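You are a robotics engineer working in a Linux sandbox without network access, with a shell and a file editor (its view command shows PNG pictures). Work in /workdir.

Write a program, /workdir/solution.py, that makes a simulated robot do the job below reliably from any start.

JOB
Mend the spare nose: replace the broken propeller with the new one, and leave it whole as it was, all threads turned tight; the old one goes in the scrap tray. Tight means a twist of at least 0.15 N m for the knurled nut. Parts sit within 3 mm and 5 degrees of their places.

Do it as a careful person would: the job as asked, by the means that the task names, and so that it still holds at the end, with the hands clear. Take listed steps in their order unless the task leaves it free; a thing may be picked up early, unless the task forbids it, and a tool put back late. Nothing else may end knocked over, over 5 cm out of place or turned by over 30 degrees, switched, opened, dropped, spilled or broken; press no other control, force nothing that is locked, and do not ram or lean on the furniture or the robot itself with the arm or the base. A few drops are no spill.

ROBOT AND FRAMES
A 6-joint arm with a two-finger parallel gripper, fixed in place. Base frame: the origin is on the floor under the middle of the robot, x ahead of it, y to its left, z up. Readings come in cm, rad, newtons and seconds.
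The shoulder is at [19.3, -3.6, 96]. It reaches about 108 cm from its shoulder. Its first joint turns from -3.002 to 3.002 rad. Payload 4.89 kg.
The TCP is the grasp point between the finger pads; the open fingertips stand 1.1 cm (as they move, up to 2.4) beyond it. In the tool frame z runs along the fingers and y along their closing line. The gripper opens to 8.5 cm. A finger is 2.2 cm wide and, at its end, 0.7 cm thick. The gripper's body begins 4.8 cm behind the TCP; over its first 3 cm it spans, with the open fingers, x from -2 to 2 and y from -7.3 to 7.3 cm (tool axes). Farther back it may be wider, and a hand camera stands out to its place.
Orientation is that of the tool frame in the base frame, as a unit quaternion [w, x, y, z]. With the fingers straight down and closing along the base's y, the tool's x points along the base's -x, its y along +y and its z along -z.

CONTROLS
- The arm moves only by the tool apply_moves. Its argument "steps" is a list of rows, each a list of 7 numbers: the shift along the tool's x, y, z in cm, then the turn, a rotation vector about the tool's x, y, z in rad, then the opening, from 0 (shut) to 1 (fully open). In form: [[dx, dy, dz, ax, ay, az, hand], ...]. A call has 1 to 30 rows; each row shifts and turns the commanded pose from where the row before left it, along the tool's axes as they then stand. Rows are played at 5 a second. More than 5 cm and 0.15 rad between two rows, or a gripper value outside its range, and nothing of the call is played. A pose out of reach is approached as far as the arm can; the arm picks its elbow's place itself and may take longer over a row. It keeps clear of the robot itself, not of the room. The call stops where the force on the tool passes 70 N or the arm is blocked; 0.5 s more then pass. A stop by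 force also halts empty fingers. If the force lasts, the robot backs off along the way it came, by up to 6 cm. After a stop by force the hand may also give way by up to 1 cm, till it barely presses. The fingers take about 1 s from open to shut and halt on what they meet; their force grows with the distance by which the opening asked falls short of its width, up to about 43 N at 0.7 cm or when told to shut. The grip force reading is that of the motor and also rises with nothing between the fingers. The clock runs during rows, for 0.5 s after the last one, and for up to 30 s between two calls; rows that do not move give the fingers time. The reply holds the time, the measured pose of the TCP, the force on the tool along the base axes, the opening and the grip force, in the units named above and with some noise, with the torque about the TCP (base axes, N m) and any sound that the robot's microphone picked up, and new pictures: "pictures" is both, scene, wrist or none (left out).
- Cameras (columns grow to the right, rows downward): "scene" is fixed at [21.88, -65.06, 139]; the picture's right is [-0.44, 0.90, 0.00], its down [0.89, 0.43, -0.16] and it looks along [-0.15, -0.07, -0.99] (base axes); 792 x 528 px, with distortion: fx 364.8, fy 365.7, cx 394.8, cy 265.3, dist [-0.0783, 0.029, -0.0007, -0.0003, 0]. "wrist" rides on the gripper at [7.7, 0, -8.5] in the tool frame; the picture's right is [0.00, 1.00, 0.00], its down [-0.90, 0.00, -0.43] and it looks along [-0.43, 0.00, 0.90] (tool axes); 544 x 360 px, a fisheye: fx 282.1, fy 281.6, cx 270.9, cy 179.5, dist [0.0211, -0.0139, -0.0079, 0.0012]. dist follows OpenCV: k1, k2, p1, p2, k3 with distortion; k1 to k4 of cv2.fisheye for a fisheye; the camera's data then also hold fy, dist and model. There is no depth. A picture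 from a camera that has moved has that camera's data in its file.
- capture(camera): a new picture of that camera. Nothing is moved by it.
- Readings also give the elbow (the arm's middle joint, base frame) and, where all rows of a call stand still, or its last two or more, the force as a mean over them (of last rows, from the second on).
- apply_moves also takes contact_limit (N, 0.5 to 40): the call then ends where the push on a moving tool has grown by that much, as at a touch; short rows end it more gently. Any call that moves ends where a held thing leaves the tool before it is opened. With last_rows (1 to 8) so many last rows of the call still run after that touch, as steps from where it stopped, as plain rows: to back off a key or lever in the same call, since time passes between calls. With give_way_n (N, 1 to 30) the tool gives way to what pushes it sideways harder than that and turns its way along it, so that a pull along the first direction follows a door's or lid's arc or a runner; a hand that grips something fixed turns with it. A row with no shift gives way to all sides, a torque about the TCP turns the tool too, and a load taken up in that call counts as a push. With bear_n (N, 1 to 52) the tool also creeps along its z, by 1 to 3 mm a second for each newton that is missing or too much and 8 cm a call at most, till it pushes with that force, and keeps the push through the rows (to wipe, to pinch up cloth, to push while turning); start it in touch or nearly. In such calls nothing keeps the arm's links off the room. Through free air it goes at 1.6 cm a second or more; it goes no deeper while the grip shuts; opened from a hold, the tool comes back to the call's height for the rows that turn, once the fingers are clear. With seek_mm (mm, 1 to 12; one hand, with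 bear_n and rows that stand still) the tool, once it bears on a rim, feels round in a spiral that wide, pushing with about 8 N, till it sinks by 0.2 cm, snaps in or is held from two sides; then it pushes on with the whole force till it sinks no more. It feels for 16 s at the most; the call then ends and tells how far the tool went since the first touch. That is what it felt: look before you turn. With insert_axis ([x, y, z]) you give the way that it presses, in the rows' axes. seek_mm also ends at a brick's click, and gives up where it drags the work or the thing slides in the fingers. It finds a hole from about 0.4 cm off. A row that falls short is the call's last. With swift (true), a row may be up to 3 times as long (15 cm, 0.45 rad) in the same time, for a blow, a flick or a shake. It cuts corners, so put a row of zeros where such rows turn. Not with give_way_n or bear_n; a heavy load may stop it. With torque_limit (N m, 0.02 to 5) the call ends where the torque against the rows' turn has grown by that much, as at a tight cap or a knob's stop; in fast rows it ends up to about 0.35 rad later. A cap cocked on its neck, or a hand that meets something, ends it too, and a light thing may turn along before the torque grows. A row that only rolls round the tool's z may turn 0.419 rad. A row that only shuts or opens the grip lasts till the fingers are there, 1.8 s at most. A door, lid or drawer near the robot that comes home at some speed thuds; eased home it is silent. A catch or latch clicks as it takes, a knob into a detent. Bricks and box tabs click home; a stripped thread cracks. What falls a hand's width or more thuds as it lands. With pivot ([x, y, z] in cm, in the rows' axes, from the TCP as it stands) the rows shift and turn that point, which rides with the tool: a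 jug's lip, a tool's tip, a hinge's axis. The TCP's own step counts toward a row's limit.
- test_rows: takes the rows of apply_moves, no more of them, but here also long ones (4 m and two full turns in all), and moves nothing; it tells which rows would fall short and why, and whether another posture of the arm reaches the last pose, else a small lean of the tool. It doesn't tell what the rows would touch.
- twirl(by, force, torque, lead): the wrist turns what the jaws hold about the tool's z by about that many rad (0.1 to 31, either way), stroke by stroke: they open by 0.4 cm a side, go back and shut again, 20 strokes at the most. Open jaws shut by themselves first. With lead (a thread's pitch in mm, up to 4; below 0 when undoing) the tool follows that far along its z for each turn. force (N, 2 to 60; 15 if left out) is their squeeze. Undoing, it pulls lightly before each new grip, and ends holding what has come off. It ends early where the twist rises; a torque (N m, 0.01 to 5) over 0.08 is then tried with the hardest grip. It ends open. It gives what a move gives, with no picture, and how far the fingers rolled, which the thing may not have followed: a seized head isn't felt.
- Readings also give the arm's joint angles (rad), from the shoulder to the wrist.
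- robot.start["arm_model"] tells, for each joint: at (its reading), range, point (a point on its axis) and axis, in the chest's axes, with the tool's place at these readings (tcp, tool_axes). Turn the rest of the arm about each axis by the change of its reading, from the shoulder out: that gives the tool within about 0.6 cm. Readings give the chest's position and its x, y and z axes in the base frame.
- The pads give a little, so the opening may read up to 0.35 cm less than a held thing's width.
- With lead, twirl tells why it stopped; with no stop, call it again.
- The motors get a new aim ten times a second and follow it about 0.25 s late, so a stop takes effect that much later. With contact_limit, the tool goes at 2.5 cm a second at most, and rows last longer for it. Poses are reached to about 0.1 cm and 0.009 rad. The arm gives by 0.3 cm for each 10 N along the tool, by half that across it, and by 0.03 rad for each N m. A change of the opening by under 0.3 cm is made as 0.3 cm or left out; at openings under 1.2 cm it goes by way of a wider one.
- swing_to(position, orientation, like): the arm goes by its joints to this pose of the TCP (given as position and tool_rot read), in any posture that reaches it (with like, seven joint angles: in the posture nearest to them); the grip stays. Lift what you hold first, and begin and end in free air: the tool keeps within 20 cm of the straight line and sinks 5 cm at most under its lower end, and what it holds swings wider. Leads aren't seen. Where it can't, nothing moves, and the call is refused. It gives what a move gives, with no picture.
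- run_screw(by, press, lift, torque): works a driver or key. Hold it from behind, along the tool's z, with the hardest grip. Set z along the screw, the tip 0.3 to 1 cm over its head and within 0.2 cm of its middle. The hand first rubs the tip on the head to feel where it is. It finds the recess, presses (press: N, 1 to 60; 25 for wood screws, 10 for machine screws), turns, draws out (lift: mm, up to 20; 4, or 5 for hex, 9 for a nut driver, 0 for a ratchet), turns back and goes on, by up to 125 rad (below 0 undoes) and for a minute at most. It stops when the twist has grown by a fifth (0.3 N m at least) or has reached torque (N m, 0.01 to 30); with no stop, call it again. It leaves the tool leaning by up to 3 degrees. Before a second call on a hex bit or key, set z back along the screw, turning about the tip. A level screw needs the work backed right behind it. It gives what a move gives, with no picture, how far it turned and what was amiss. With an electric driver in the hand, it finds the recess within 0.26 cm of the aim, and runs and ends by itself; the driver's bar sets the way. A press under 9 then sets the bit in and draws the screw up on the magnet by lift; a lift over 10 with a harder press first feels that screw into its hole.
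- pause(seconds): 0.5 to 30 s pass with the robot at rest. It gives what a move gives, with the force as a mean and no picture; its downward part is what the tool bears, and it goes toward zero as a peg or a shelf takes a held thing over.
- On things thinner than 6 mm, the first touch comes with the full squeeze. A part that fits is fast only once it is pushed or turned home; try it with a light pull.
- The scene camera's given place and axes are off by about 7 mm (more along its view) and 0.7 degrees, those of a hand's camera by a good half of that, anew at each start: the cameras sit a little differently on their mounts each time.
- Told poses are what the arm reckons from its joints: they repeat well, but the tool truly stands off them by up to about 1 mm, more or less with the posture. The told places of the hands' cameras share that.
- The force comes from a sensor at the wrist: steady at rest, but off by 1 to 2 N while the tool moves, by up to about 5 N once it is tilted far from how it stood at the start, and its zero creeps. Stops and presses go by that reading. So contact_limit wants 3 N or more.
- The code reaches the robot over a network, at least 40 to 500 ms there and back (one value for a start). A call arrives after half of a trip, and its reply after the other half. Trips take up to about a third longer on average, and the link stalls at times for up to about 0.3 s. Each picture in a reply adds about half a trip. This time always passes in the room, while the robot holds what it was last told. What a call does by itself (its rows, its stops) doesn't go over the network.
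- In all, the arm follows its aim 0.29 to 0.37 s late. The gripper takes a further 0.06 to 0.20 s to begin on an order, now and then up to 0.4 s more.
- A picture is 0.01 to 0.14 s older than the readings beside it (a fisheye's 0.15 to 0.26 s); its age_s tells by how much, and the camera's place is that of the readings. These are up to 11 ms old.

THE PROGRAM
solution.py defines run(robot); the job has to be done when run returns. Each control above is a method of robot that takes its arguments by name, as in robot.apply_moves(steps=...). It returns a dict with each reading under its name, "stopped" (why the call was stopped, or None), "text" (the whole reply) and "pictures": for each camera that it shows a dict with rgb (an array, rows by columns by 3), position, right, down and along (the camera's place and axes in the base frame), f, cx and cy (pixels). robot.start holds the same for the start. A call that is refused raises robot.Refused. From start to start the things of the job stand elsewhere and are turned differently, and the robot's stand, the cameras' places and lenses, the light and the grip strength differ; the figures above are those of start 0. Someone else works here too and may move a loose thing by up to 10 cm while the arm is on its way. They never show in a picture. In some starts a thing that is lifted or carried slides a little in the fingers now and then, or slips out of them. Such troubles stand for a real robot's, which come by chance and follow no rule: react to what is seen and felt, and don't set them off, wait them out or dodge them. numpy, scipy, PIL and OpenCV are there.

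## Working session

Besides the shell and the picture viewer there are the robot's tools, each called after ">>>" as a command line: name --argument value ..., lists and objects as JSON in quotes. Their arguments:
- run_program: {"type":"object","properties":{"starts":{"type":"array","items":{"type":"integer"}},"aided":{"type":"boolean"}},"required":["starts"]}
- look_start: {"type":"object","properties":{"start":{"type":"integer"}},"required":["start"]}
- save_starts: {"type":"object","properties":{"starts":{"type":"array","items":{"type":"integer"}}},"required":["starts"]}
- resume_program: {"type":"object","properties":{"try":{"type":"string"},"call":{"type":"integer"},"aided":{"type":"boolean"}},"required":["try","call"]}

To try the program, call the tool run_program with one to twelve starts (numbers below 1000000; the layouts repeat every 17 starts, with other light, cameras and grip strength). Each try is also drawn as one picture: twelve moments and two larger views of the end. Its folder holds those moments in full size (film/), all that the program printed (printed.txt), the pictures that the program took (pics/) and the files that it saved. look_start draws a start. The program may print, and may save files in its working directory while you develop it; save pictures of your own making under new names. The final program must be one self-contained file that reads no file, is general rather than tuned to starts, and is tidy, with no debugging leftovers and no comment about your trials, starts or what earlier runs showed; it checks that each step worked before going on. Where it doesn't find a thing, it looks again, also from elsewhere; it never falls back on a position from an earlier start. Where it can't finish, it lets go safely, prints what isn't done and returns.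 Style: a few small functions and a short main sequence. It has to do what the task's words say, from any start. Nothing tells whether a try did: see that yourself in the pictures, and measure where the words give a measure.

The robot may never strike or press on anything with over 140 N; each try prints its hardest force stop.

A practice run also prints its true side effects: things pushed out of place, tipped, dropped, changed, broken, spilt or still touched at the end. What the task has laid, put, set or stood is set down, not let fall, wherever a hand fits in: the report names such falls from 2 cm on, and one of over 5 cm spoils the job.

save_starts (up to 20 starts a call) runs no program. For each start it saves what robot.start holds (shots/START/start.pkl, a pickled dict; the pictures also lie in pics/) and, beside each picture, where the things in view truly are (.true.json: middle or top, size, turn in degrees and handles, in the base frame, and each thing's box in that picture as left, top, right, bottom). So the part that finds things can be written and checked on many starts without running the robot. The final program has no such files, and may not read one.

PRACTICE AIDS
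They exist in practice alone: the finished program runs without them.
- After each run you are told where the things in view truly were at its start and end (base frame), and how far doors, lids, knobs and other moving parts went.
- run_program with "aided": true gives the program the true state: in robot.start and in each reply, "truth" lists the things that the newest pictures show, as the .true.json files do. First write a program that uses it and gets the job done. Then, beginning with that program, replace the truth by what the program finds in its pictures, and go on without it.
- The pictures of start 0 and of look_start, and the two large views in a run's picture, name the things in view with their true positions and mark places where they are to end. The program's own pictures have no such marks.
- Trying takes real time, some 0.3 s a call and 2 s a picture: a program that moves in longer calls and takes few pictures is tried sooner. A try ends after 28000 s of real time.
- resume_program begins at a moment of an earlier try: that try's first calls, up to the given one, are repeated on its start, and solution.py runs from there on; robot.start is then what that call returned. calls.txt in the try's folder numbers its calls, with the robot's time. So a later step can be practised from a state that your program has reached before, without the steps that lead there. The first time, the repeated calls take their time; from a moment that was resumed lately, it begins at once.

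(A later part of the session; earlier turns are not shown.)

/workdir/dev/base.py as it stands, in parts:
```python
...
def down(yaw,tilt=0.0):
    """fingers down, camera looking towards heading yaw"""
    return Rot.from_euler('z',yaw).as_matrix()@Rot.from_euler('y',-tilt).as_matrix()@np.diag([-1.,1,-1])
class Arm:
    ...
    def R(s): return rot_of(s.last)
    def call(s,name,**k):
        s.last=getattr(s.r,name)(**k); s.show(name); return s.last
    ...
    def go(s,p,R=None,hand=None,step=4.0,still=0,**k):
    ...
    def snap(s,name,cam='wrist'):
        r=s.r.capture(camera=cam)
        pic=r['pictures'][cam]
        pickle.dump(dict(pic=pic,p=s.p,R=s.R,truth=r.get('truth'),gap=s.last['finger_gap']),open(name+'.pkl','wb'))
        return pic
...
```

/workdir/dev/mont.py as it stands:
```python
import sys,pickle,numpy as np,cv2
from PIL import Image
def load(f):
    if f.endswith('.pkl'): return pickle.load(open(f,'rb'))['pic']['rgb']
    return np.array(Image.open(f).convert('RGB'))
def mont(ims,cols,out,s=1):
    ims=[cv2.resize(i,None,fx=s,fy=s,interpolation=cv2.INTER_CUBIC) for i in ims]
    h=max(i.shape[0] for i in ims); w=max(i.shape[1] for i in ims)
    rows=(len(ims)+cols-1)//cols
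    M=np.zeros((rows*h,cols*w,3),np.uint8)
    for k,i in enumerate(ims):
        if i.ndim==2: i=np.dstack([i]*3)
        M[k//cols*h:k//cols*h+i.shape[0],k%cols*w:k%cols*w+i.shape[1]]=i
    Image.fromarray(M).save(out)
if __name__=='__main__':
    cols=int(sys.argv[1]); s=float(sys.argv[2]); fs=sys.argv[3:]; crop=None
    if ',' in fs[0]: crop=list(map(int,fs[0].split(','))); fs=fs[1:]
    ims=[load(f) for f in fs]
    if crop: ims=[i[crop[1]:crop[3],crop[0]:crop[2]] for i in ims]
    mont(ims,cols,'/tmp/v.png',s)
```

```bash
cd /workdir; head -32 runs/003_start0/printed.txt | cut -c1-400; python3 dev/mont.py 2 1.3 runs/003_start0/{b1,b2,c0,c3}.pkl
```

```text
apply_moves t 2.9 p [20.47, -78.35, 100.06] F [-0.4, 0.2, 0.4] T [-0.03, -0.04, 0.01] gap 8.53 0.1 stop None
apply_moves t 4.8 p [20.48, -78.46, 92.0] F [-0.1, -0.4, 0.2] T [0.08, -0.01, -0.01] gap 5.31 0.0 stop None
apply_moves t 8.4 p [20.43, -78.43, 87.28] F [0.1, 0.2, 0.3] T [-0.01, 0.01, 0.0] gap 5.31 0.1 stop None
apply_moves t 11.0 p [20.44, -78.42, 87.3] F [0.0, 0.2, 0.4] T [0.0, 0.0, 0.0] gap 3.99 20.6 stop None
twirl t 25.7 p [20.44, -78.42, 87.33] F [0.1, 0.2, 0.5] T [-0.02, 0.03, 0.0] gap 5.96 0.0 stop the twist at the wrist rose to the torque asked for
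clock: 25.7
position: [20.44, -78.42, 87.33]
tool_rot: [0.001, 0.336, 0.942, 0.001]
wrist_force: [0.1, 0.2, 0.5]
mean force: [-0.02, 0.22, 0.35]
torque: [-0.02, 0.03, 0.0]
finger_gap: 5.96
gripper_force: 0.0
joint angles: [-1.559, 0.838, 0.0, 1.068, 1.906, 1.569, -0.873]
elbow: [7.1, -31.6, 124.4]
chest position: [0.01, 0.01, 95.98]
chest axes: [[1.0, 0.0, 0.0], [0.0, 1.0, 0.0], [0.0, 0.0, 1.0]]
fingers rolled: -0.017
strokes: 2
stopped: the twist at the wrist rose to the torque asked for
twirl t 41.0 p [20.41, -78.41, 87.35] F [0.3, -0.2, 0.3] T [0.02, 0.05, -0.02] gap 5.88 0.0 stop the twist at the wrist rose to the torque asked for
clock: 41.0
position: [20.41, -78.41, 87.35]
tool_rot: [0.0, 0.165, 0.986, 0.0]
wrist_force: [0.3, -0.2, 0.3]
mean force: [0.36, -0.24, 0.18]
torque: [0.02, 0.05, -0.02]
finger_gap: 5.88
gripper_force: 0.0
joint angles: [-1.559, 0.838, 0.0, 1.066, 1.904, 1.571, -1.227]
elbow: [7.1, -31.6, 124.4]
chest position: [0.01, 0.01, 95.98]
```

View /tmp/v.png

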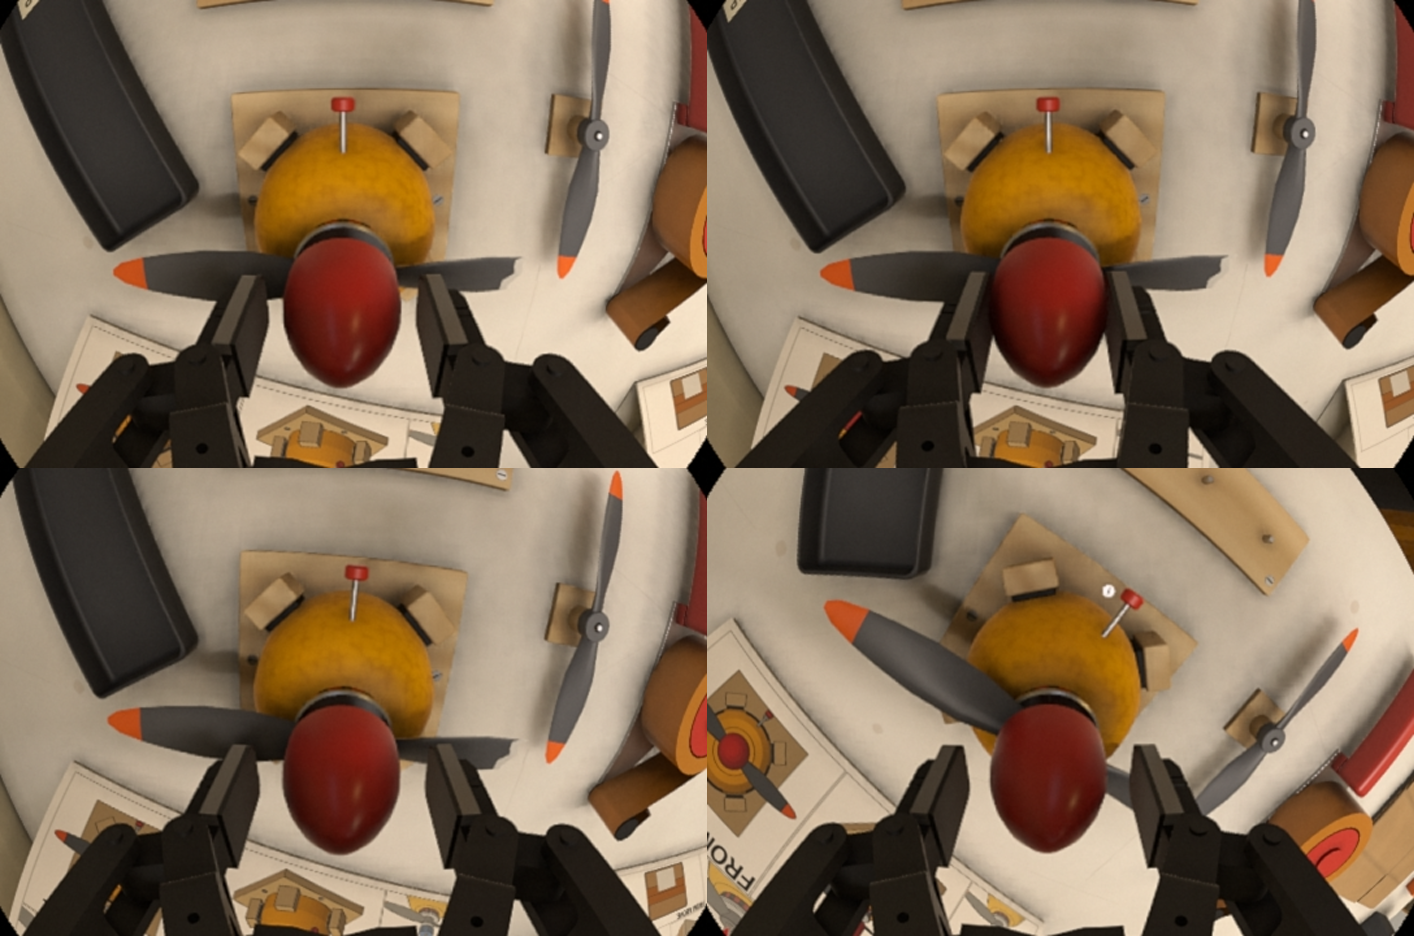

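```bash
cd /workdir; cat > dev/e3.py <<'EOF'
def run(robot):
    a=Arm(robot)
    N=np.array([20.435,-78.418,0]); yaw=np.radians(-45)
    u=np.array([np.cos(yaw),np.sin(yaw),0]); v=np.array([-u[1],u[0],0]); Z=np.array([0,0,1.])
    P=np.array([34.4,-102.2,0]); py=np.radians(-64); pu=np.array([np.cos(py),np.sin(py),0]); pv=np.array([-pu[1],pu[0],0])
    a.go(N+104*Z,down(py),still=1)
    for k,(dv,z,du) in enumerate([(0,101,-9),(-9,101,-7),(9,101,-7),(9,93,-11)]):
        a.go(P+du*pu+dv*pv+z*Z,down(py,0.6),still=1,contact_limit=8); a.snap('p%d'%k)
    a.go(N+100*Z,down(yaw),still=1)
    a.go(N+92*Z,down(yaw),hand=0.62,still=2)
    a.go(N+87.3*Z,down(yaw),step=1,still=2,contact_limit=6)
    a.go(a.p,hand=0.3,still=4)
    for d in [0.02]*8:
        a.call('apply_moves',steps=[[0,0,0,0,0,d,a.hand]]+[[0,0,0,0,0,0,a.hand]]*2)
        if abs(a.last['torque'][2])>0.3: break
    a.snap('b2')
EOF
cat dev/base.py dev/e3.py > solution.py
```

```text
(no output)
```

>>> run_program --starts '[0]' --aided true

```text
start 0: the program ran to its end; ended at 53 s after 22 calls; force stops 0; side effects: prop spinner is still touched; picture: runs/004_start0/film.png
truly, at the start (base frame, cm): new propeller middle [27.5, -64.3, 76.5], turned -45.0 degrees; spinner cone middle [20.4, -78.4, 86.8], turned -135.0 degrees; broken propeller middle [19.5, -79.4, 83.9], turned -135.0 degrees; scrap tray top [1.0, -84.6, 74.4], turned -109.0 degrees
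truly, at the end (base frame, cm): new propeller middle [27.5, -64.3, 76.5], turned -45.0 degrees; spinner cone middle [20.4, -78.4, 86.8], turned -144.0 degrees; broken propeller middle [19.5, -79.4, 83.9], turned -135.0 degrees; scrap tray top [1.0, -84.6, 74.4], turned -109.0 degrees; scrap tray middle [1.0, -84.6, 75.3], turned -109.0 degrees; propeller leaflet middle [34.4, -102.2, 87.3], turned -154.0 degrees; red tape gun middle [37.2, -55.0, 76.9], turned -43.0 degrees
apply_moves t 2.7 p [20.43, -78.35, 103.98] F [-0.2, 0.0, 0.3] T [0.0, -0.01, -0.01] gap 8.53 0.1 stop None
apply_moves t 11.3 p [30.53, -94.1, 101.01] F [0.1, 0.3, 1.6] T [0.1, 0.07, 0.01] gap 8.53 0.0 stop None
apply_moves t 16.5 p [23.25, -99.86, 100.97] F [0.0, 0.6, 1.7] T [0.09, 0.06, -0.03] gap 8.53 0.1 stop None
apply_moves t 25.1 p [39.37, -91.93, 101.08] F [-0.5, 0.8, 1.9] T [0.08, 0.0, 0.02] gap 8.53 0.2 stop None
apply_moves t 30.2 p [37.69, -88.36, 92.97] F [-0.3, 0.7, 2.0] T [0.09, 0.03, 0.01] gap 8.53 0.2 stop None
apply_moves t 32.8 p [20.43, -78.45, 100.03] F [0.3, 0.3, 0.0] T [-0.03, 0.06, 0.0] gap 8.53 0.0 stop None
apply_moves t 34.8 p [20.41, -78.41, 91.95] F [0.5, 0.3, 0.8] T [-0.02, 0.09, -0.01] gap 5.31 0.1 stop None
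apply_moves t 38.0 p [20.42, -78.42, 87.33] F [0.3, 0.1, 0.4] T [0.0, 0.05, -0.01] gap 5.31 0.1 stop None
apply_moves t 40.3 p [20.42, -78.41, 87.35] F [0.8, 0.4, 1.0] T [0.01, 0.03, 0.02] gap 3.99 43.0 stop None
apply_moves t 41.8 p [20.42, -78.41, 87.35] F [-0.1, 0.2, 3.3] T [0.02, -0.02, 0.06] gap 3.99 42.8 stop None
apply_moves t 43.3 p [20.42, -78.41, 87.35] F [-0.1, 0.2, 3.2] T [0.01, -0.03, 0.07] gap 3.99 42.9 stop None
apply_moves t 44.8 p [20.42, -78.41, 87.35] F [0.4, 0.5, 3.2] T [-0.03, 0.04, 0.06] gap 3.99 43.2 stop None
apply_moves t 46.4 p [20.42, -78.41, 87.35] F [0.4, 0.2, 3.2] T [0.01, 0.04, 0.08] gap 3.99 43.1 stop None
apply_moves t 47.9 p [20.43, -78.41, 87.35] F [0.2, 0.3, 3.2] T [-0.01, 0.01, 0.07] gap 3.99 43.1 stop None
apply_moves t 49.4 p [20.43, -78.41, 87.35] F [0.2, 0.1, 3.5] T [0.0, 0.01, 0.07] gap 3.99 43.0 stop None
apply_moves t 50.9 p [20.43, -78.41, 87.35] F [0.5, 0.1, 3.5] T [-0.01, 0.07, 0.07] gap 3.99 43.0 stop None
apply_moves t 52.4 p [20.43, -78.41, 87.35] F [-0.1, 0.2, 3.5] T [-0.03, 0.0, 0.08] gap 3.99 43.0 stop None
```

```bash
cd /workdir; cat runs/004_start0/printed.txt | cut -c1-400; python3 -c "
import sys; sys.path.insert(0,'dev')
from mont import *
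mont([load(f'runs/004_start0/p{k}.pkl')[::-1,::-1].copy() for k in range(4)],2,'/tmp/v.png',1.6)"
```

```text
apply_moves t 2.7 p [20.43, -78.35, 103.98] F [-0.2, 0.0, 0.3] T [0.0, -0.01, -0.01] gap 8.53 0.1 stop None
apply_moves t 11.3 p [30.53, -94.1, 101.01] F [0.1, 0.3, 1.6] T [0.1, 0.07, 0.01] gap 8.53 0.0 stop None
apply_moves t 16.5 p [23.25, -99.86, 100.97] F [0.0, 0.6, 1.7] T [0.09, 0.06, -0.03] gap 8.53 0.1 stop None
apply_moves t 25.1 p [39.37, -91.93, 101.08] F [-0.5, 0.8, 1.9] T [0.08, 0.0, 0.02] gap 8.53 0.2 stop None
apply_moves t 30.2 p [37.69, -88.36, 92.97] F [-0.3, 0.7, 2.0] T [0.09, 0.03, 0.01] gap 8.53 0.2 stop None
apply_moves t 32.8 p [20.43, -78.45, 100.03] F [0.3, 0.3, 0.0] T [-0.03, 0.06, 0.0] gap 8.53 0.0 stop None
apply_moves t 34.8 p [20.41, -78.41, 91.95] F [0.5, 0.3, 0.8] T [-0.02, 0.09, -0.01] gap 5.31 0.1 stop None
apply_moves t 38.0 p [20.42, -78.42, 87.33] F [0.3, 0.1, 0.4] T [0.0, 0.05, -0.01] gap 5.31 0.1 stop None
apply_moves t 40.3 p [20.42, -78.41, 87.35] F [0.8, 0.4, 1.0] T [0.01, 0.03, 0.02] gap 3.99 43.0 stop None
apply_moves t 41.8 p [20.42, -78.41, 87.35] F [-0.1, 0.2, 3.3] T [0.02, -0.02, 0.06] gap 3.99 42.8 stop None
apply_moves t 43.3 p [20.42, -78.41, 87.35] F [-0.1, 0.2, 3.2] T [0.01, -0.03, 0.07] gap 3.99 42.9 stop None
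apply_moves t 44.8 p [20.42, -78.41, 87.35] F [0.4, 0.5, 3.2] T [-0.03, 0.04, 0.06] gap 3.99 43.2 stop None
apply_moves t 46.4 p [20.42, -78.41, 87.35] F [0.4, 0.2, 3.2] T [0.01, 0.04, 0.08] gap 3.99 43.1 stop None
apply_moves t 47.9 p [20.43, -78.41, 87.35] F [0.2, 0.3, 3.2] T [-0.01, 0.01, 0.07] gap 3.99 43.1 stop None
apply_moves t 49.4 p [20.43, -78.41, 87.35] F [0.2, 0.1, 3.5] T [0.0, 0.01, 0.07] gap 3.99 43.0 stop None
apply_moves t 50.9 p [20.43, -78.41, 87.35] F [0.5, 0.1, 3.5] T [-0.01, 0.07, 0.07] gap 3.99 43.0 stop None
apply_moves t 52.4 p [20.43, -78.41, 87.35] F [-0.1, 0.2, 3.5] T [-0.03, 0.0, 0.08] gap 3.99 43.0 stop None
```

View /tmp/v.png

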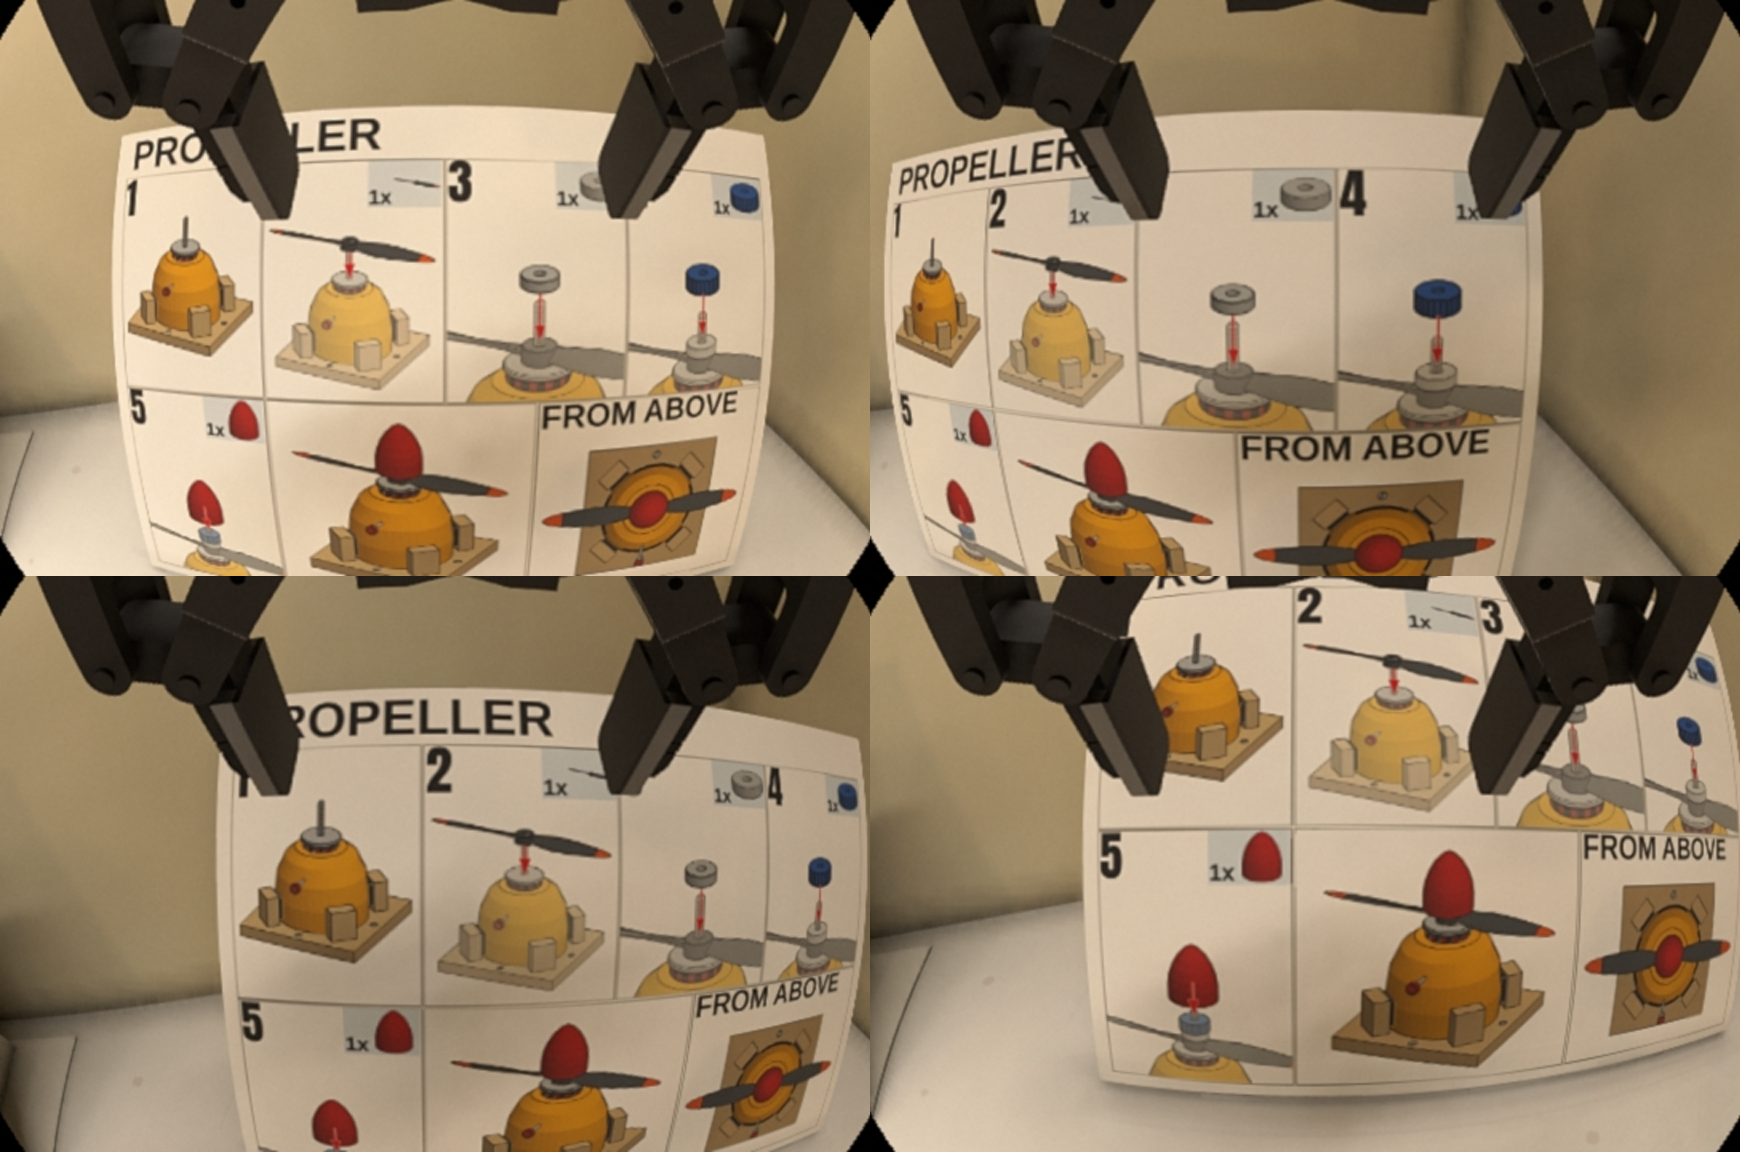

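```bash
cd /workdir; cat > dev/e4.py <<'EOF'
def run(robot):
    a=Arm(robot)
    N=np.array([20.435,-78.418,0]); yaw=np.radians(-45)
    u=np.array([np.cos(yaw),np.sin(yaw),0]); v=np.array([-u[1],u[0],0]); Z=np.array([0,0,1.])
    a.go(N+100*Z,down(yaw),still=1)
    a.go(N+92*Z,down(yaw),hand=0.62,still=2)
    a.go(N+87.3*Z,down(yaw),step=1,still=2,contact_limit=6)
    a.go(a.p,hand=0.3,still=4)
    for d in [0.1]*8+[0.2]*8:
        a.call('apply_moves',steps=[[0,0,-d,0,0,0,a.hand]]+[[0,0,0,0,0,0,a.hand]]*2)
        if 'sound' in a.last['text']: print(a.last['text'])
        if abs(a.last['wrist_force'][2])>35: return
    a.go(N+94*Z,down(yaw),still=2); a.snap('b0')
    a.go(N-4*u+94*Z,down(yaw),still=2); a.snap('b1')
    a.go(N-8*u+88*Z,down(yaw,0.8),still=2); a.snap('b2')
EOF
cat dev/base.py dev/e4.py > solution.py
```

```text
(no output)
```

>>> run_program --starts '[0]' --aided true

```text
start 0: the program ran to its end; ended at 44 s after 26 calls; force stops 0; side effects: prop spinner is still touched; picture: runs/005_start0/film.png
truly, at the start (base frame, cm): new propeller middle [27.5, -64.3, 76.5], turned -45.0 degrees; spinner cone middle [20.4, -78.4, 86.8], turned -135.0 degrees; broken propeller middle [19.5, -79.4, 83.9], turned -135.0 degrees; scrap tray top [1.0, -84.6, 74.4], turned -109.0 degrees
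truly, at the end (base frame, cm): new propeller middle [27.5, -64.3, 76.5], turned -45.0 degrees; knurled nut middle [20.4, -78.4, 85.6], turned -135.0 degrees; spinner cone middle [15.0, -73.0, 87.7], turned -135.0 degrees; broken propeller middle [19.5, -79.4, 83.9], turned -135.0 degrees; scrap tray top [1.0, -84.6, 74.4], turned -109.0 degrees; scrap tray middle [1.0, -84.6, 75.3], turned -109.0 degrees; red tape gun middle [37.2, -55.0, 76.9], turned -43.0 degrees; propeller leaflet middle [34.4, -102.2, 87.3], turned -154.0 degrees
apply_moves t 2.9 p [20.47, -78.35, 100.06] F [-0.4, 0.2, 0.4] T [-0.03, -0.04, 0.01] gap 8.53 0.1 stop None
apply_moves t 4.8 p [20.48, -78.46, 92.0] F [-0.1, -0.4, 0.2] T [0.08, -0.01, -0.01] gap 5.31 0.0 stop None
apply_moves t 8.1 p [20.37, -78.43, 87.27] F [-0.1, 0.0, 0.5] T [0.01, -0.02, 0.0] gap 5.31 0.0 stop None
apply_moves t 10.4 p [20.4, -78.41, 87.3] F [1.8, 1.2, 1.2] T [0.07, 0.02, 0.03] gap 3.99 42.2 stop None
apply_moves t 12.9 p [20.41, -78.41, 87.3] F [0.0, 0.0, -2.3] T [0.02, -0.01, 0.03] gap 3.99 42.8 stop None
apply_moves t 15.5 p [20.43, -78.39, 87.45] F [0.3, 0.5, 0.3] T [-0.06, 0.05, 0.0] gap 3.99 42.8 stop None
apply_moves t 17.0 p [20.41, -78.42, 87.54] F [-0.1, 0.4, 0.4] T [-0.05, -0.01, -0.01] gap 3.99 42.7 stop None
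apply_moves t 18.6 p [20.44, -78.42, 87.65] F [0.6, 0.4, 0.2] T [-0.06, 0.09, 0.0] gap 3.99 42.8 stop None
apply_moves t 20.1 p [20.42, -78.4, 87.75] F [0.1, 0.4, 0.4] T [-0.05, 0.02, -0.02] gap 3.99 43.3 stop None
apply_moves t 21.6 p [20.44, -78.42, 87.84] F [0.2, 0.4, 0.3] T [-0.06, 0.02, 0.0] gap 3.99 42.5 stop None
apply_moves t 23.1 p [20.42, -78.41, 87.95] F [0.0, 0.2, 0.4] T [-0.01, 0.01, 0.01] gap 3.99 43.2 stop None
apply_moves t 24.6 p [20.43, -78.41, 88.05] F [-0.1, 0.2, 0.3] T [-0.01, 0.0, -0.01] gap 3.99 42.9 stop None
apply_moves t 26.2 p [20.43, -78.43, 88.25] F [0.0, 0.0, 0.1] T [0.01, 0.0, -0.01] gap 3.99 43.2 stop None
apply_moves t 27.7 p [20.43, -78.41, 88.45] F [0.1, 0.2, -0.2] T [-0.02, 0.0, 0.0] gap 3.99 42.7 stop None
apply_moves t 29.2 p [20.43, -78.42, 88.62] F [0.1, 0.4, 0.3] T [-0.05, 0.03, -0.03] gap 3.99 42.5 stop None
apply_moves t 30.8 p [20.44, -78.4, 88.82] F [0.0, 0.5, 0.0] T [-0.05, 0.02, -0.02] gap 3.99 42.5 stop None
apply_moves t 32.3 p [20.44, -78.44, 89.04] F [0.1, 0.2, 0.4] T [-0.02, 0.02, -0.02] gap 3.99 42.9 stop None
apply_moves t 33.8 p [20.43, -78.44, 89.24] F [0.2, 0.0, -0.1] T [-0.01, 0.04, -0.02] gap 3.99 42.0 stop None
apply_moves t 35.4 p [20.44, -78.41, 89.43] F [0.2, 0.2, 0.2] T [-0.02, 0.04, -0.01] gap 3.99 43.6 stop None
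apply_moves t 36.9 p [20.41, -78.42, 89.62] F [-0.2, 0.2, 0.4] T [-0.03, 0.0, -0.01] gap 3.99 43.0 stop None
apply_moves t 38.6 p [20.44, -78.41, 94.05] F [0.3, 0.3, 0.2] T [-0.03, 0.05, -0.02] gap 3.99 42.5 stop None
apply_moves t 40.4 p [17.58, -75.61, 93.94] F [0.1, -0.1, 0.3] T [0.02, 0.02, -0.02] gap 3.99 42.9 stop None
apply_moves t 43.2 p [14.72, -72.81, 88.05] F [0.1, 0.0, 1.9] T [0.18, 0.15, 0.01] gap 3.99 43.0 stop None
```

```bash
cd /workdir; python3 dev/mont.py 3 2.4 150,60,390,330 runs/005_start0/b{0,1,2}.pkl; python3 -c "
import pickle
print([t for t in pickle.load(open('runs/005_start0/b2.pkl','rb'))['truth']])"; cat runs/005_start0/calls.txt | tail -8
```

```text
[{'name': 'new propeller', 'centre': [27.5, -64.3, 76.5], 'size': [20.3, 2.0, 1.0], 'yaw': -45.0, 'tilt': 0, 'foot_top_z': [76.0, 77.0]}, {'name': 'spinner cone', 'centre': [15.0, -73.0, 87.7], 'size': [4.0, 4.0, 4.6], 'yaw': -135.0, 'tilt': 46, 'foot_top_z': [84.7, 90.8]}, {'name': 'broken propeller', 'centre': [19.5, -79.4, 83.9], 'size': [17.6, 2.0, 1.0], 'yaw': -135.0, 'tilt': 0, 'foot_top_z': [83.4, 84.4]}, {'name': 'scrap tray', 'top': [1.0, -84.6, 74.4], 'size': [7.6, 23.0], 'yaw': -109.0}, {'name': 'scrap tray', 'centre': [1.0, -84.6, 75.3], 'size': [8.5, 24.0, 2.6], 'yaw': -109.0, 'tilt': 0, 'foot_top_z': [74.0, 76.6]}, {'name': 'red tape gun', 'centre': [37.2, -55.0, 76.9], 'size': [30.7, 12.5, 5.8], 'yaw': -43.0, 'tilt': 0, 'foot_top_z': [74.0, 79.8], 'handles': [[29.2, -49.9, 76.9]]}, {'name': 'propeller leaflet', 'centre': [34.4, -102.2, 87.3], 'size': [42.0, 19.3, 26.5], 'yaw': -154.0, 'tilt': 0, 'foot_top_z': [74.0, 100.5]}]
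19 35.4 s apply_moves
20 36.9 s apply_moves
21 38.6 s apply_moves
22 38.8 s capture
23 40.4 s apply_moves
24 40.6 s capture
25 43.2 s apply_moves
26 43.5 s capture
```

View /tmp/v.png

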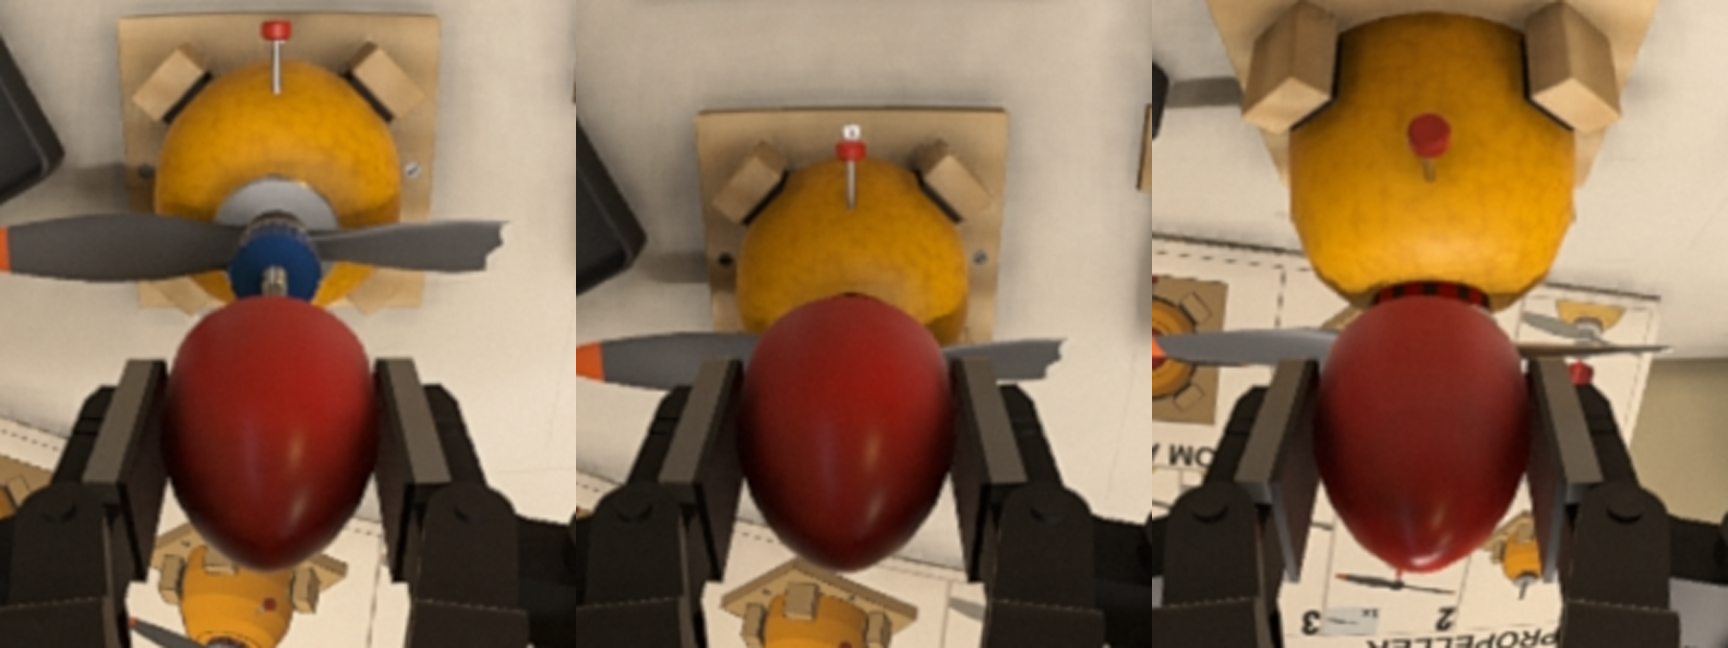

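```bash
cd /workdir; cat > dev/cam.py <<'EOF'
import numpy as np, cv2, pickle
from scipy.spatial.transform import Rotation as Rot
from scipy.optimize import least_squares
class View:
    def __init__(s,pic,mount=None):
        s.pic=pic; s.rgb=pic['rgb']
        s.K=np.array([[pic['f'],0,pic['cx']],[0,pic.get('fy',pic['f']),pic['cy']],[0,0,1.]])
        s.D=np.array(pic['dist'],float); s.fish=pic['model']=='fisheye'
        s.R0=Rot.from_matrix(np.array([pic['right'],pic['down'],pic['along']],float).T).as_matrix(); s.c0=np.array(pic['position'],float)
        s.set(np.zeros(6) if mount is None else mount)
    def set(s,m):
        s.c=s.c0+s.R0@m[:3]; s.R=s.R0@Rot.from_rotvec(m[3:]).as_matrix()
    def local(s,px):
        px=np.asarray(px,float).reshape(-1,1,2)
        n=(cv2.fisheye.undistortPoints(px,s.K,s.D) if s.fish else cv2.undistortPoints(px,s.K,s.D)).reshape(-1,2)
        d=np.c_[n,np.ones(len(n))]; return d/np.linalg.norm(d,axis=1)[:,None]
    def rays(s,px): return s.local(px)@s.R.T
    def at(s,px,z):
        d=s.rays(px); return s.c+d*((z-s.c[2])/d[:,2])[:,None]
    def px(s,P):
        q=(np.asarray(P,float).reshape(-1,3)-s.c)@s.R
        if s.fish:
            r=np.hypot(q[:,0],q[:,1])+1e-12; t=np.arctan2(r,q[:,2]); k=s.D
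            n=q[:,:2]*(t*(1+k[0]*t**2+k[1]*t**4+k[2]*t**6+k[3]*t**8)/r)[:,None]
            return n*[s.K[0,0],s.K[1,1]]+s.K[:2,2]
        return cv2.projectPoints(q,np.zeros(3),np.zeros(3),s.K,s.D)[0].reshape(-1,2)
    def top(s,c,z,half,res,yaw=0):
        n=int(half/res); g=np.arange(-n,n+1)*res
        X,Y=np.meshgrid(g,-g); cs,sn=np.cos(yaw),np.sin(yaw)
        P=np.stack([c[0]+cs*X-sn*Y,c[1]+sn*X+cs*Y,np.full_like(X,z)],-1)
        m=s.px(P).astype(np.float32).reshape(*X.shape,2)
        return cv2.remap(s.rgb,m[...,0],m[...,1],cv2.INTER_CUBIC)
def tri(views,pxs):
    A=np.zeros((3,3)); b=np.zeros(3)
    for v,p in zip(views,pxs):
        d=v.rays(p)[0]; M=np.eye(3)-np.outer(d,d); A+=M; b+=M@v.c
    return np.linalg.solve(A,b)
def calibrate(views,verbose=False):
    sift=cv2.SIFT_create(contrastThreshold=0.02,enable_precise_upscale=True)
    F=[]
    for v in views:
        g=cv2.cvtColor(v.rgb,cv2.COLOR_RGB2GRAY)
        k,d=sift.detectAndCompute(g,None)
        p=np.array([x.pt for x in k]); F.append((p,v.local(p),d))
    pairs=[]
    for i in range(len(views)):
        for j in range(i):
            ms=[m for m,n in cv2.BFMatcher().knnMatch(F[i][2],F[j][2],k=2) if m.distance<0.7*n.distance]
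            a=np.array([m.queryIdx for m in ms],int); b=np.array([m.trainIdx for m in ms],int)
            ok=np.linalg.norm(F[i][0][a]-F[j][0][b],axis=1)>3
            pairs.append([i,j,F[i][1][a[ok]],F[j][1][b[ok]]])
    def errs(m):
        for v in views: v.set(m)
        out=[]
        for i,j,a,b in pairs:
            A=a@views[i].R.T; B=b@views[j].R.T; t=views[i].c-views[j].c
            na,nb=np.cross(t,A),np.cross(t,B)
            out.append(282*np.sum(na*B,1)/np.sqrt(np.sum(na*na,1)+np.sum(nb*nb,1)))
        return out
    m=np.zeros(6)
    for lim,sc in((12,2),(2,0.4),(1,0.3)):
        for p,e in zip(pairs,errs(m)): k=abs(e)<lim; p[2],p[3]=p[2][k],p[3][k]
        r=least_squares(lambda m:np.r_[np.concatenate(errs(m)),m[:3]*0.5,m[3:]*20],m,loss='cauchy',f_scale=sc,x_scale=[1,1,1,.03,.03,.03]); m=r.x
    e=np.concatenate(errs(m))
    if verbose: print([len(p[2]) for p in pairs],'rms',e.std().round(3),'sd',(np.sqrt(np.diag(np.linalg.inv(r.jac.T@r.jac)))*e.std()).round(4))
    return m
def L(f,m=None):
    d=pickle.load(open(f,'rb')); v=View(d['pic'],m); v.d=d; return v
EOF
python3 -c "
import sys; sys.path.insert(0,'dev')
from cam import *
print(cv2.__version__)
np.set_printoptions(precision=4,suppress=True)
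for fs in ([f'runs/002_start0/a{i}.pkl' for i in range(7)],[f'runs/004_start0/p{i}.pkl' for i in range(4)]+['runs/003_start0/b0.pkl','runs/003_start0/c3.pkl']):
    V=[L(f) for f in fs]
    print(calibrate(V,True))
v=V[0]; print(v.d['R'].T@(v.c0-v.d['p']), v.d['R'].T@v.R0)
"
```

```text
4.12.0
[68, 100, 66, 43, 18, 132, 152, 82, 224, 141, 0, 0, 2, 15, 0, 2, 2, 1, 1, 4, 0] rms 0.289 sd [0.563  0.0288 0.0079 0.0009 0.0006 0.0002]
[-0.0286  0.3629  0.1207  0.0071  0.0037  0.0044]
[205, 208, 92, 140, 71, 146, 21, 9, 8, 18, 14, 26, 1, 14, 25] rms 0.28 sd [0.0227 0.0323 0.0304 0.0007 0.0006 0.0002]
[0.3472 0.196  0.1728 0.0041 0.0044 0.0066]
[ 7.6417  0.02   -8.3967] [[ 0.0001 -0.9021 -0.4314]
 [ 1.     -0.0003  0.0009]
 [-0.001  -0.4314  0.9021]]
```

```bash
cd /workdir; python3 -c "
import sys; sys.path.insert(0,'dev')
from cam import *
from mont import mont
np.set_printoptions(precision=3,suppress=True)
fs=[f'runs/002_start0/a{i}.pkl' for i in range(7)]+[f'runs/004_start0/p{i}.pkl' for i in range(4)]+['runs/003_start0/b0.pkl','runs/003_start0/c3.pkl','runs/003_start0/c1.pkl']
V=[L(f) for f in fs]
m=calibrate(V,True); print(m); np.save('dev/m0.npy',m)
N=np.array([20.435,-78.418,0]); yaw=np.radians(-45)
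u=np.array([np.cos(yaw),np.sin(yaw),0]); v=np.array([-u[1],u[0],0])
def uv(P): P=np.atleast_2d(P); return np.c_[(P-N)@u,(P-N)@v,P[:,2]]
for p5,p6 in (((411,1355),(908,1153)),((529,1353),(996,1131)),((563,1387),(1043,1167))):
    print(uv(tri([V[5],V[6]],[((p5[0]+.5)/1.5-.5,(p5[1]-1080+.5)/1.5-.5),((p6[0]-816+.5)/1.5-.5,(p6[1]-1080+.5)/1.5-.5)])))
print(uv(V[5].at(np.array([[210,1298-1080],[589,1298-1080],[222,1402-1080],[577,1402-1080]])/1.5,74.4)))
mont([V[0].top(N-5*u,74.4,25,0.07,yaw-np.pi/2),V[5].top(N-13*u,74.4,10,0.028,yaw-np.pi/2)],2,'/tmp/v.png')
for i in range(17):
    d=pickle.load(open(f'shots/{i}/start.pkl','rb')); w=View(d['pictures']['wrist']); q=d['tool_rot']; R=Rot.from_quat(q[1:]+q[:1]).as_matrix()
    print(R.T@(w.c0-d['position']),R.T@w.R0[:,2],w.K[0,0],w.K[:2,2],w.D)
"
```

```text
[68, 100, 67, 43, 18, 132, 152, 82, 226, 141, 0, 0, 3, 14, 0, 2, 2, 1, 1, 4, 0, 63, 54, 56, 27, 123, 0, 0, 41, 37, 34, 24, 81, 0, 0, 205, 30, 36, 39, 18, 69, 0, 0, 207, 92, 53, 49, 43, 17, 75, 0, 0, 140, 71, 146, 40, 129, 28, 11, 39, 1, 0, 21, 8, 8, 18, 24, 29, 21, 11, 12, 2, 1, 14, 26, 1, 14, 23, 14, 24, 20, 13, 20, 4, 1, 14, 34, 6, 14, 24, 103] rms 0.317 sd [0.013 0.011 0.011 0.    0.    0.   ]
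[0.407 0.221 0.12  0.005 0.003 0.006]
[[-14.446   0.651  75.063]]
[[-14.473   5.848  75.036]]
[[-12.55    7.899  74.781]]
[[-17.019  -8.34   74.4  ]
 [-16.897   8.658  74.4  ]
 [-11.529  -8.838  74.4  ]
 [-11.425   9.033  74.4  ]]
[ 7.57 -0.06 -8.45] [-0.431 -0.001  0.902] 282.1 [270.9 179.5] [ 0.021 -0.014 -0.008  0.001]
[ 7.59  -0.073 -8.45 ] [-0.43  -0.001  0.903] 282.1 [270.9 179.5] [ 0.021 -0.014 -0.008  0.001]
[ 7.7   -0.145 -8.42 ] [-0.429  0.002  0.903] 282.1 [270.9 179.5] [ 0.021 -0.014 -0.008  0.001]
[ 7.63  -0.075 -8.47 ] [-0.431 -0.001  0.902] 282.1 [270.9 179.5] [ 0.021 -0.014 -0.008  0.001]
[ 7.8   -0.004 -8.46 ] [-0.431 -0.     0.902] 282.1 [270.9 179.5] [ 0.021 -0.014 -0.008  0.001]
[ 7.62   0.053 -8.47 ] [-0.431  0.     0.902] 282.1 [270.9 179.5] [ 0.021 -0.014 -0.008  0.001]
[ 7.75  0.07 -8.46] [-0.43  -0.     0.903] 282.1 [270.9 179.5] [ 0.021 -0.014 -0.008  0.001]
[ 7.75  0.03 -8.44] [-0.43  -0.001  0.903] 282.1 [270.9 179.5] [ 0.021 -0.014 -0.008  0.001]
[ 7.76 -0.03 -8.44] [-0.429  0.002  0.903] 282.1 [270.9 179.5] [ 0.021 -0.014 -0.008  0.001]
[ 7.63  -0.082 -8.43 ] [-0.429  0.003  0.903] 282.1 [270.9 179.5] [ 0.021 -0.014 -0.008  0.001]
[ 7.68 -0.11 -8.44] [-0.431 -0.     0.903] 282.1 [270.9 179.5] [ 0.021 -0.014 -0.008  0.001]
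[ 7.74  0.04 -8.44] [-0.429 -0.     0.903] 282.1 [270.9 179.5] [ 0.021 -0.014 -0.008  0.001]
[ 7.79   0.036 -8.43 ] [-0.43  -0.002  0.903] 282.1 [270.9 179.5] [ 0.021 -0.014 -0.008  0.001]
[ 7.81  0.06 -8.4 ] [-0.431  0.002  0.902] 282.1 [270.9 179.5] [ 0.021 -0.014 -0.008  0.001]
[ 7.59  0.01 -8.44] [-0.429  0.001  0.903] 282.1 [270.9 179.5] [ 0.021 -0.014 -0.008  0.001]
[ 7.64  -0.072 -8.42 ] [-0.43   0.     0.903] 282.1 [270.9 179.5] [ 0.021 -0.014 -0.008  0.001]
[ 7.79 -0.03 -8.4 ] [-0.431 -0.     0.902] 282.1 [270.9 179.5] [ 0.021 -0.014 -0.008  0.001]
```

View /tmp/v.png

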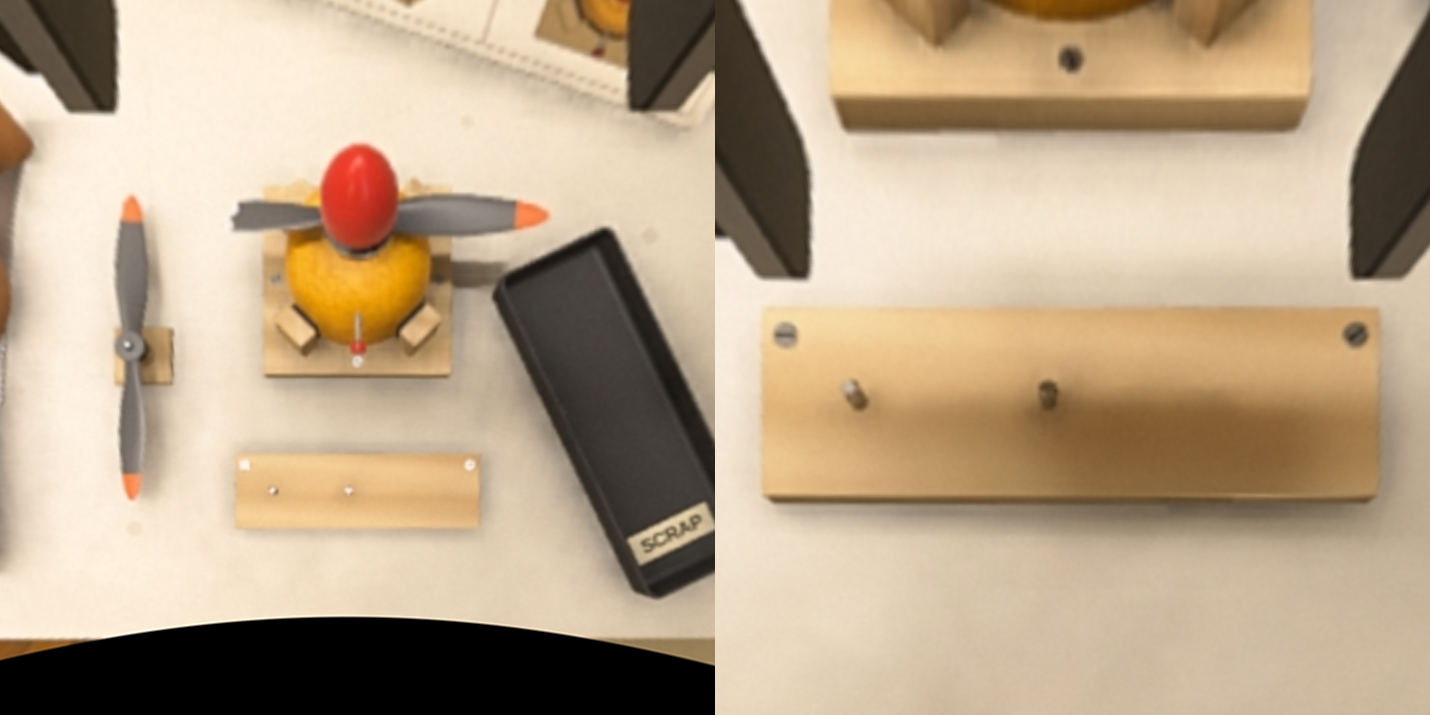

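```bash
cd /workdir; python3 -c "
import sys,glob; sys.path.insert(0,'dev')
from cam import *
np.set_printoptions(precision=3,suppress=True)
for f in sorted(glob.glob('runs/00[2-5]*/*.pkl')):
    v=L(f); R=v.d['R']; print(f[5:],R.T@(v.c0-v.d['p']),Rot.from_matrix(R.T@v.R0).as_euler('xyz'),v.d['p'])
"
cat > dev/e5.py <<'EOF'
def run(robot):
    a=Arm(robot); a.hand=0.3
    N=np.array([20.435,-78.418,0]); yaw=np.radians(-45)
    u=np.array([np.cos(yaw),np.sin(yaw),0]); v=np.array([-u[1],u[0],0]); Z=np.array([0,0,1.])
    C=N-14.4*u-5*v
    a.go(C+94*Z,down(yaw),still=1)
    a.go(C+79.5*Z,down(yaw),still=1)
    a.go(C+76*Z,down(yaw),step=0.2,contact_limit=4); print(a.last['text'])
    a.call('pause',seconds=0.5); a.snap('c0')
    a.go(a.p,hand=0.65,still=2); a.snap('c1')
    a.go(C+94*Z,down(yaw),still=1); a.snap('c2')
    a.go(N+94*Z,down(yaw),still=1,hand=1); a.snap('n0')
    a.go(N-8*u+86*Z,down(yaw,0.9),still=2); a.snap('n1')
    a.go(N-3*u+88*Z,down(yaw,0.9),still=2); a.snap('n2')
    a.go(N+91*Z,down(yaw),still=2,hand=0.45); a.snap('n3')
EOF
cat dev/base.py dev/e5.py > solution.py
```

```text
002_start0/a0.pkl [ 7.588 -0.005 -8.426] [-0.446  0.     1.569] [ 14.82 -72.74 106.04]
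002_start0/a1.pkl [ 7.588  0.023 -8.406] [-0.446  0.     1.57 ] [ 20.35 -78.39  94.  ]
002_start0/a2.pkl [ 7.653  0.006 -8.377] [-0.448  0.002  1.569] [ 16.13 -74.14  93.02]
002_start0/a3.pkl [ 7.641  0.011 -8.35 ] [-0.448  0.002  1.571] [ 14.77 -72.77  87.  ]
002_start0/a4.pkl [ 7.64   0.039 -8.35 ] [-0.447  0.     1.57 ] [ 16.88 -74.82 100.01]
002_start0/a5.pkl [ 7.567  0.018 -8.416] [-0.445  0.001  1.571] [  9.76 -67.77  82.96]
002_start0/a6.pkl [ 7.566  0.014 -8.436] [-0.447  0.002  1.571] [ 27.51 -64.31  84.02]
003_start0/b0.pkl [ 7.602 -0.005 -8.436] [-0.446  0.001  1.57 ] [ 20.48 -78.46  92.  ]
003_start0/b1.pkl [ 7.588  0.009 -8.446] [-0.446  0.001  1.57 ] [ 20.43 -78.43  87.28]
003_start0/b2.pkl [ 7.602  0.026 -8.44 ] [-0.446  0.001  1.571] [ 20.44 -78.42  87.3 ]
003_start0/c0.pkl [ 7.572  0.023 -8.449] [-0.446 -0.002  1.57 ] [ 20.44 -78.42  87.33]
003_start0/c1.pkl [ 7.561 -0.002 -8.45 ] [-0.446  0.     1.57 ] [ 20.41 -78.41  87.35]
003_start0/c2.pkl [ 7.565 -0.046 -8.485] [-0.445 -0.001  1.569] [ 20.42 -78.41  87.37]
003_start0/c3.pkl [ 7.565 -0.044 -8.465] [-0.445 -0.     1.57 ] [ 20.42 -78.41  87.4 ]
004_start0/b2.pkl [ 7.615  0.054 -8.464] [-0.446  0.     1.571] [ 20.43 -78.41  87.35]
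004_start0/p0.pkl [ 7.642  0.02  -8.397] [-0.446  0.001  1.571] [ 30.53 -94.1  101.01]
004_start0/p1.pkl [ 7.645  0.026 -8.394] [-0.446  0.001  1.569] [ 23.25 -99.86 100.97]
004_start0/p2.pkl [ 7.596  0.074 -8.378] [-0.446  0.001  1.571] [ 39.37 -91.93 101.08]
004_start0/p3.pkl [ 7.636  0.066 -8.405] [-0.447  0.     1.57 ] [ 37.69 -88.36  92.97]
005_start0/b0.pkl [ 7.581  0.016 -8.426] [-0.446  0.001  1.57 ] [ 20.44 -78.41  94.05]
005_start0/b1.pkl [ 7.552  0.057 -8.459] [-0.444 -0.002  1.569] [ 17.58 -75.61  93.94]
005_start0/b2.pkl [ 7.635  0.051 -8.387] [-0.445 -0.     1.572] [ 14.72 -72.81  88.05]
```

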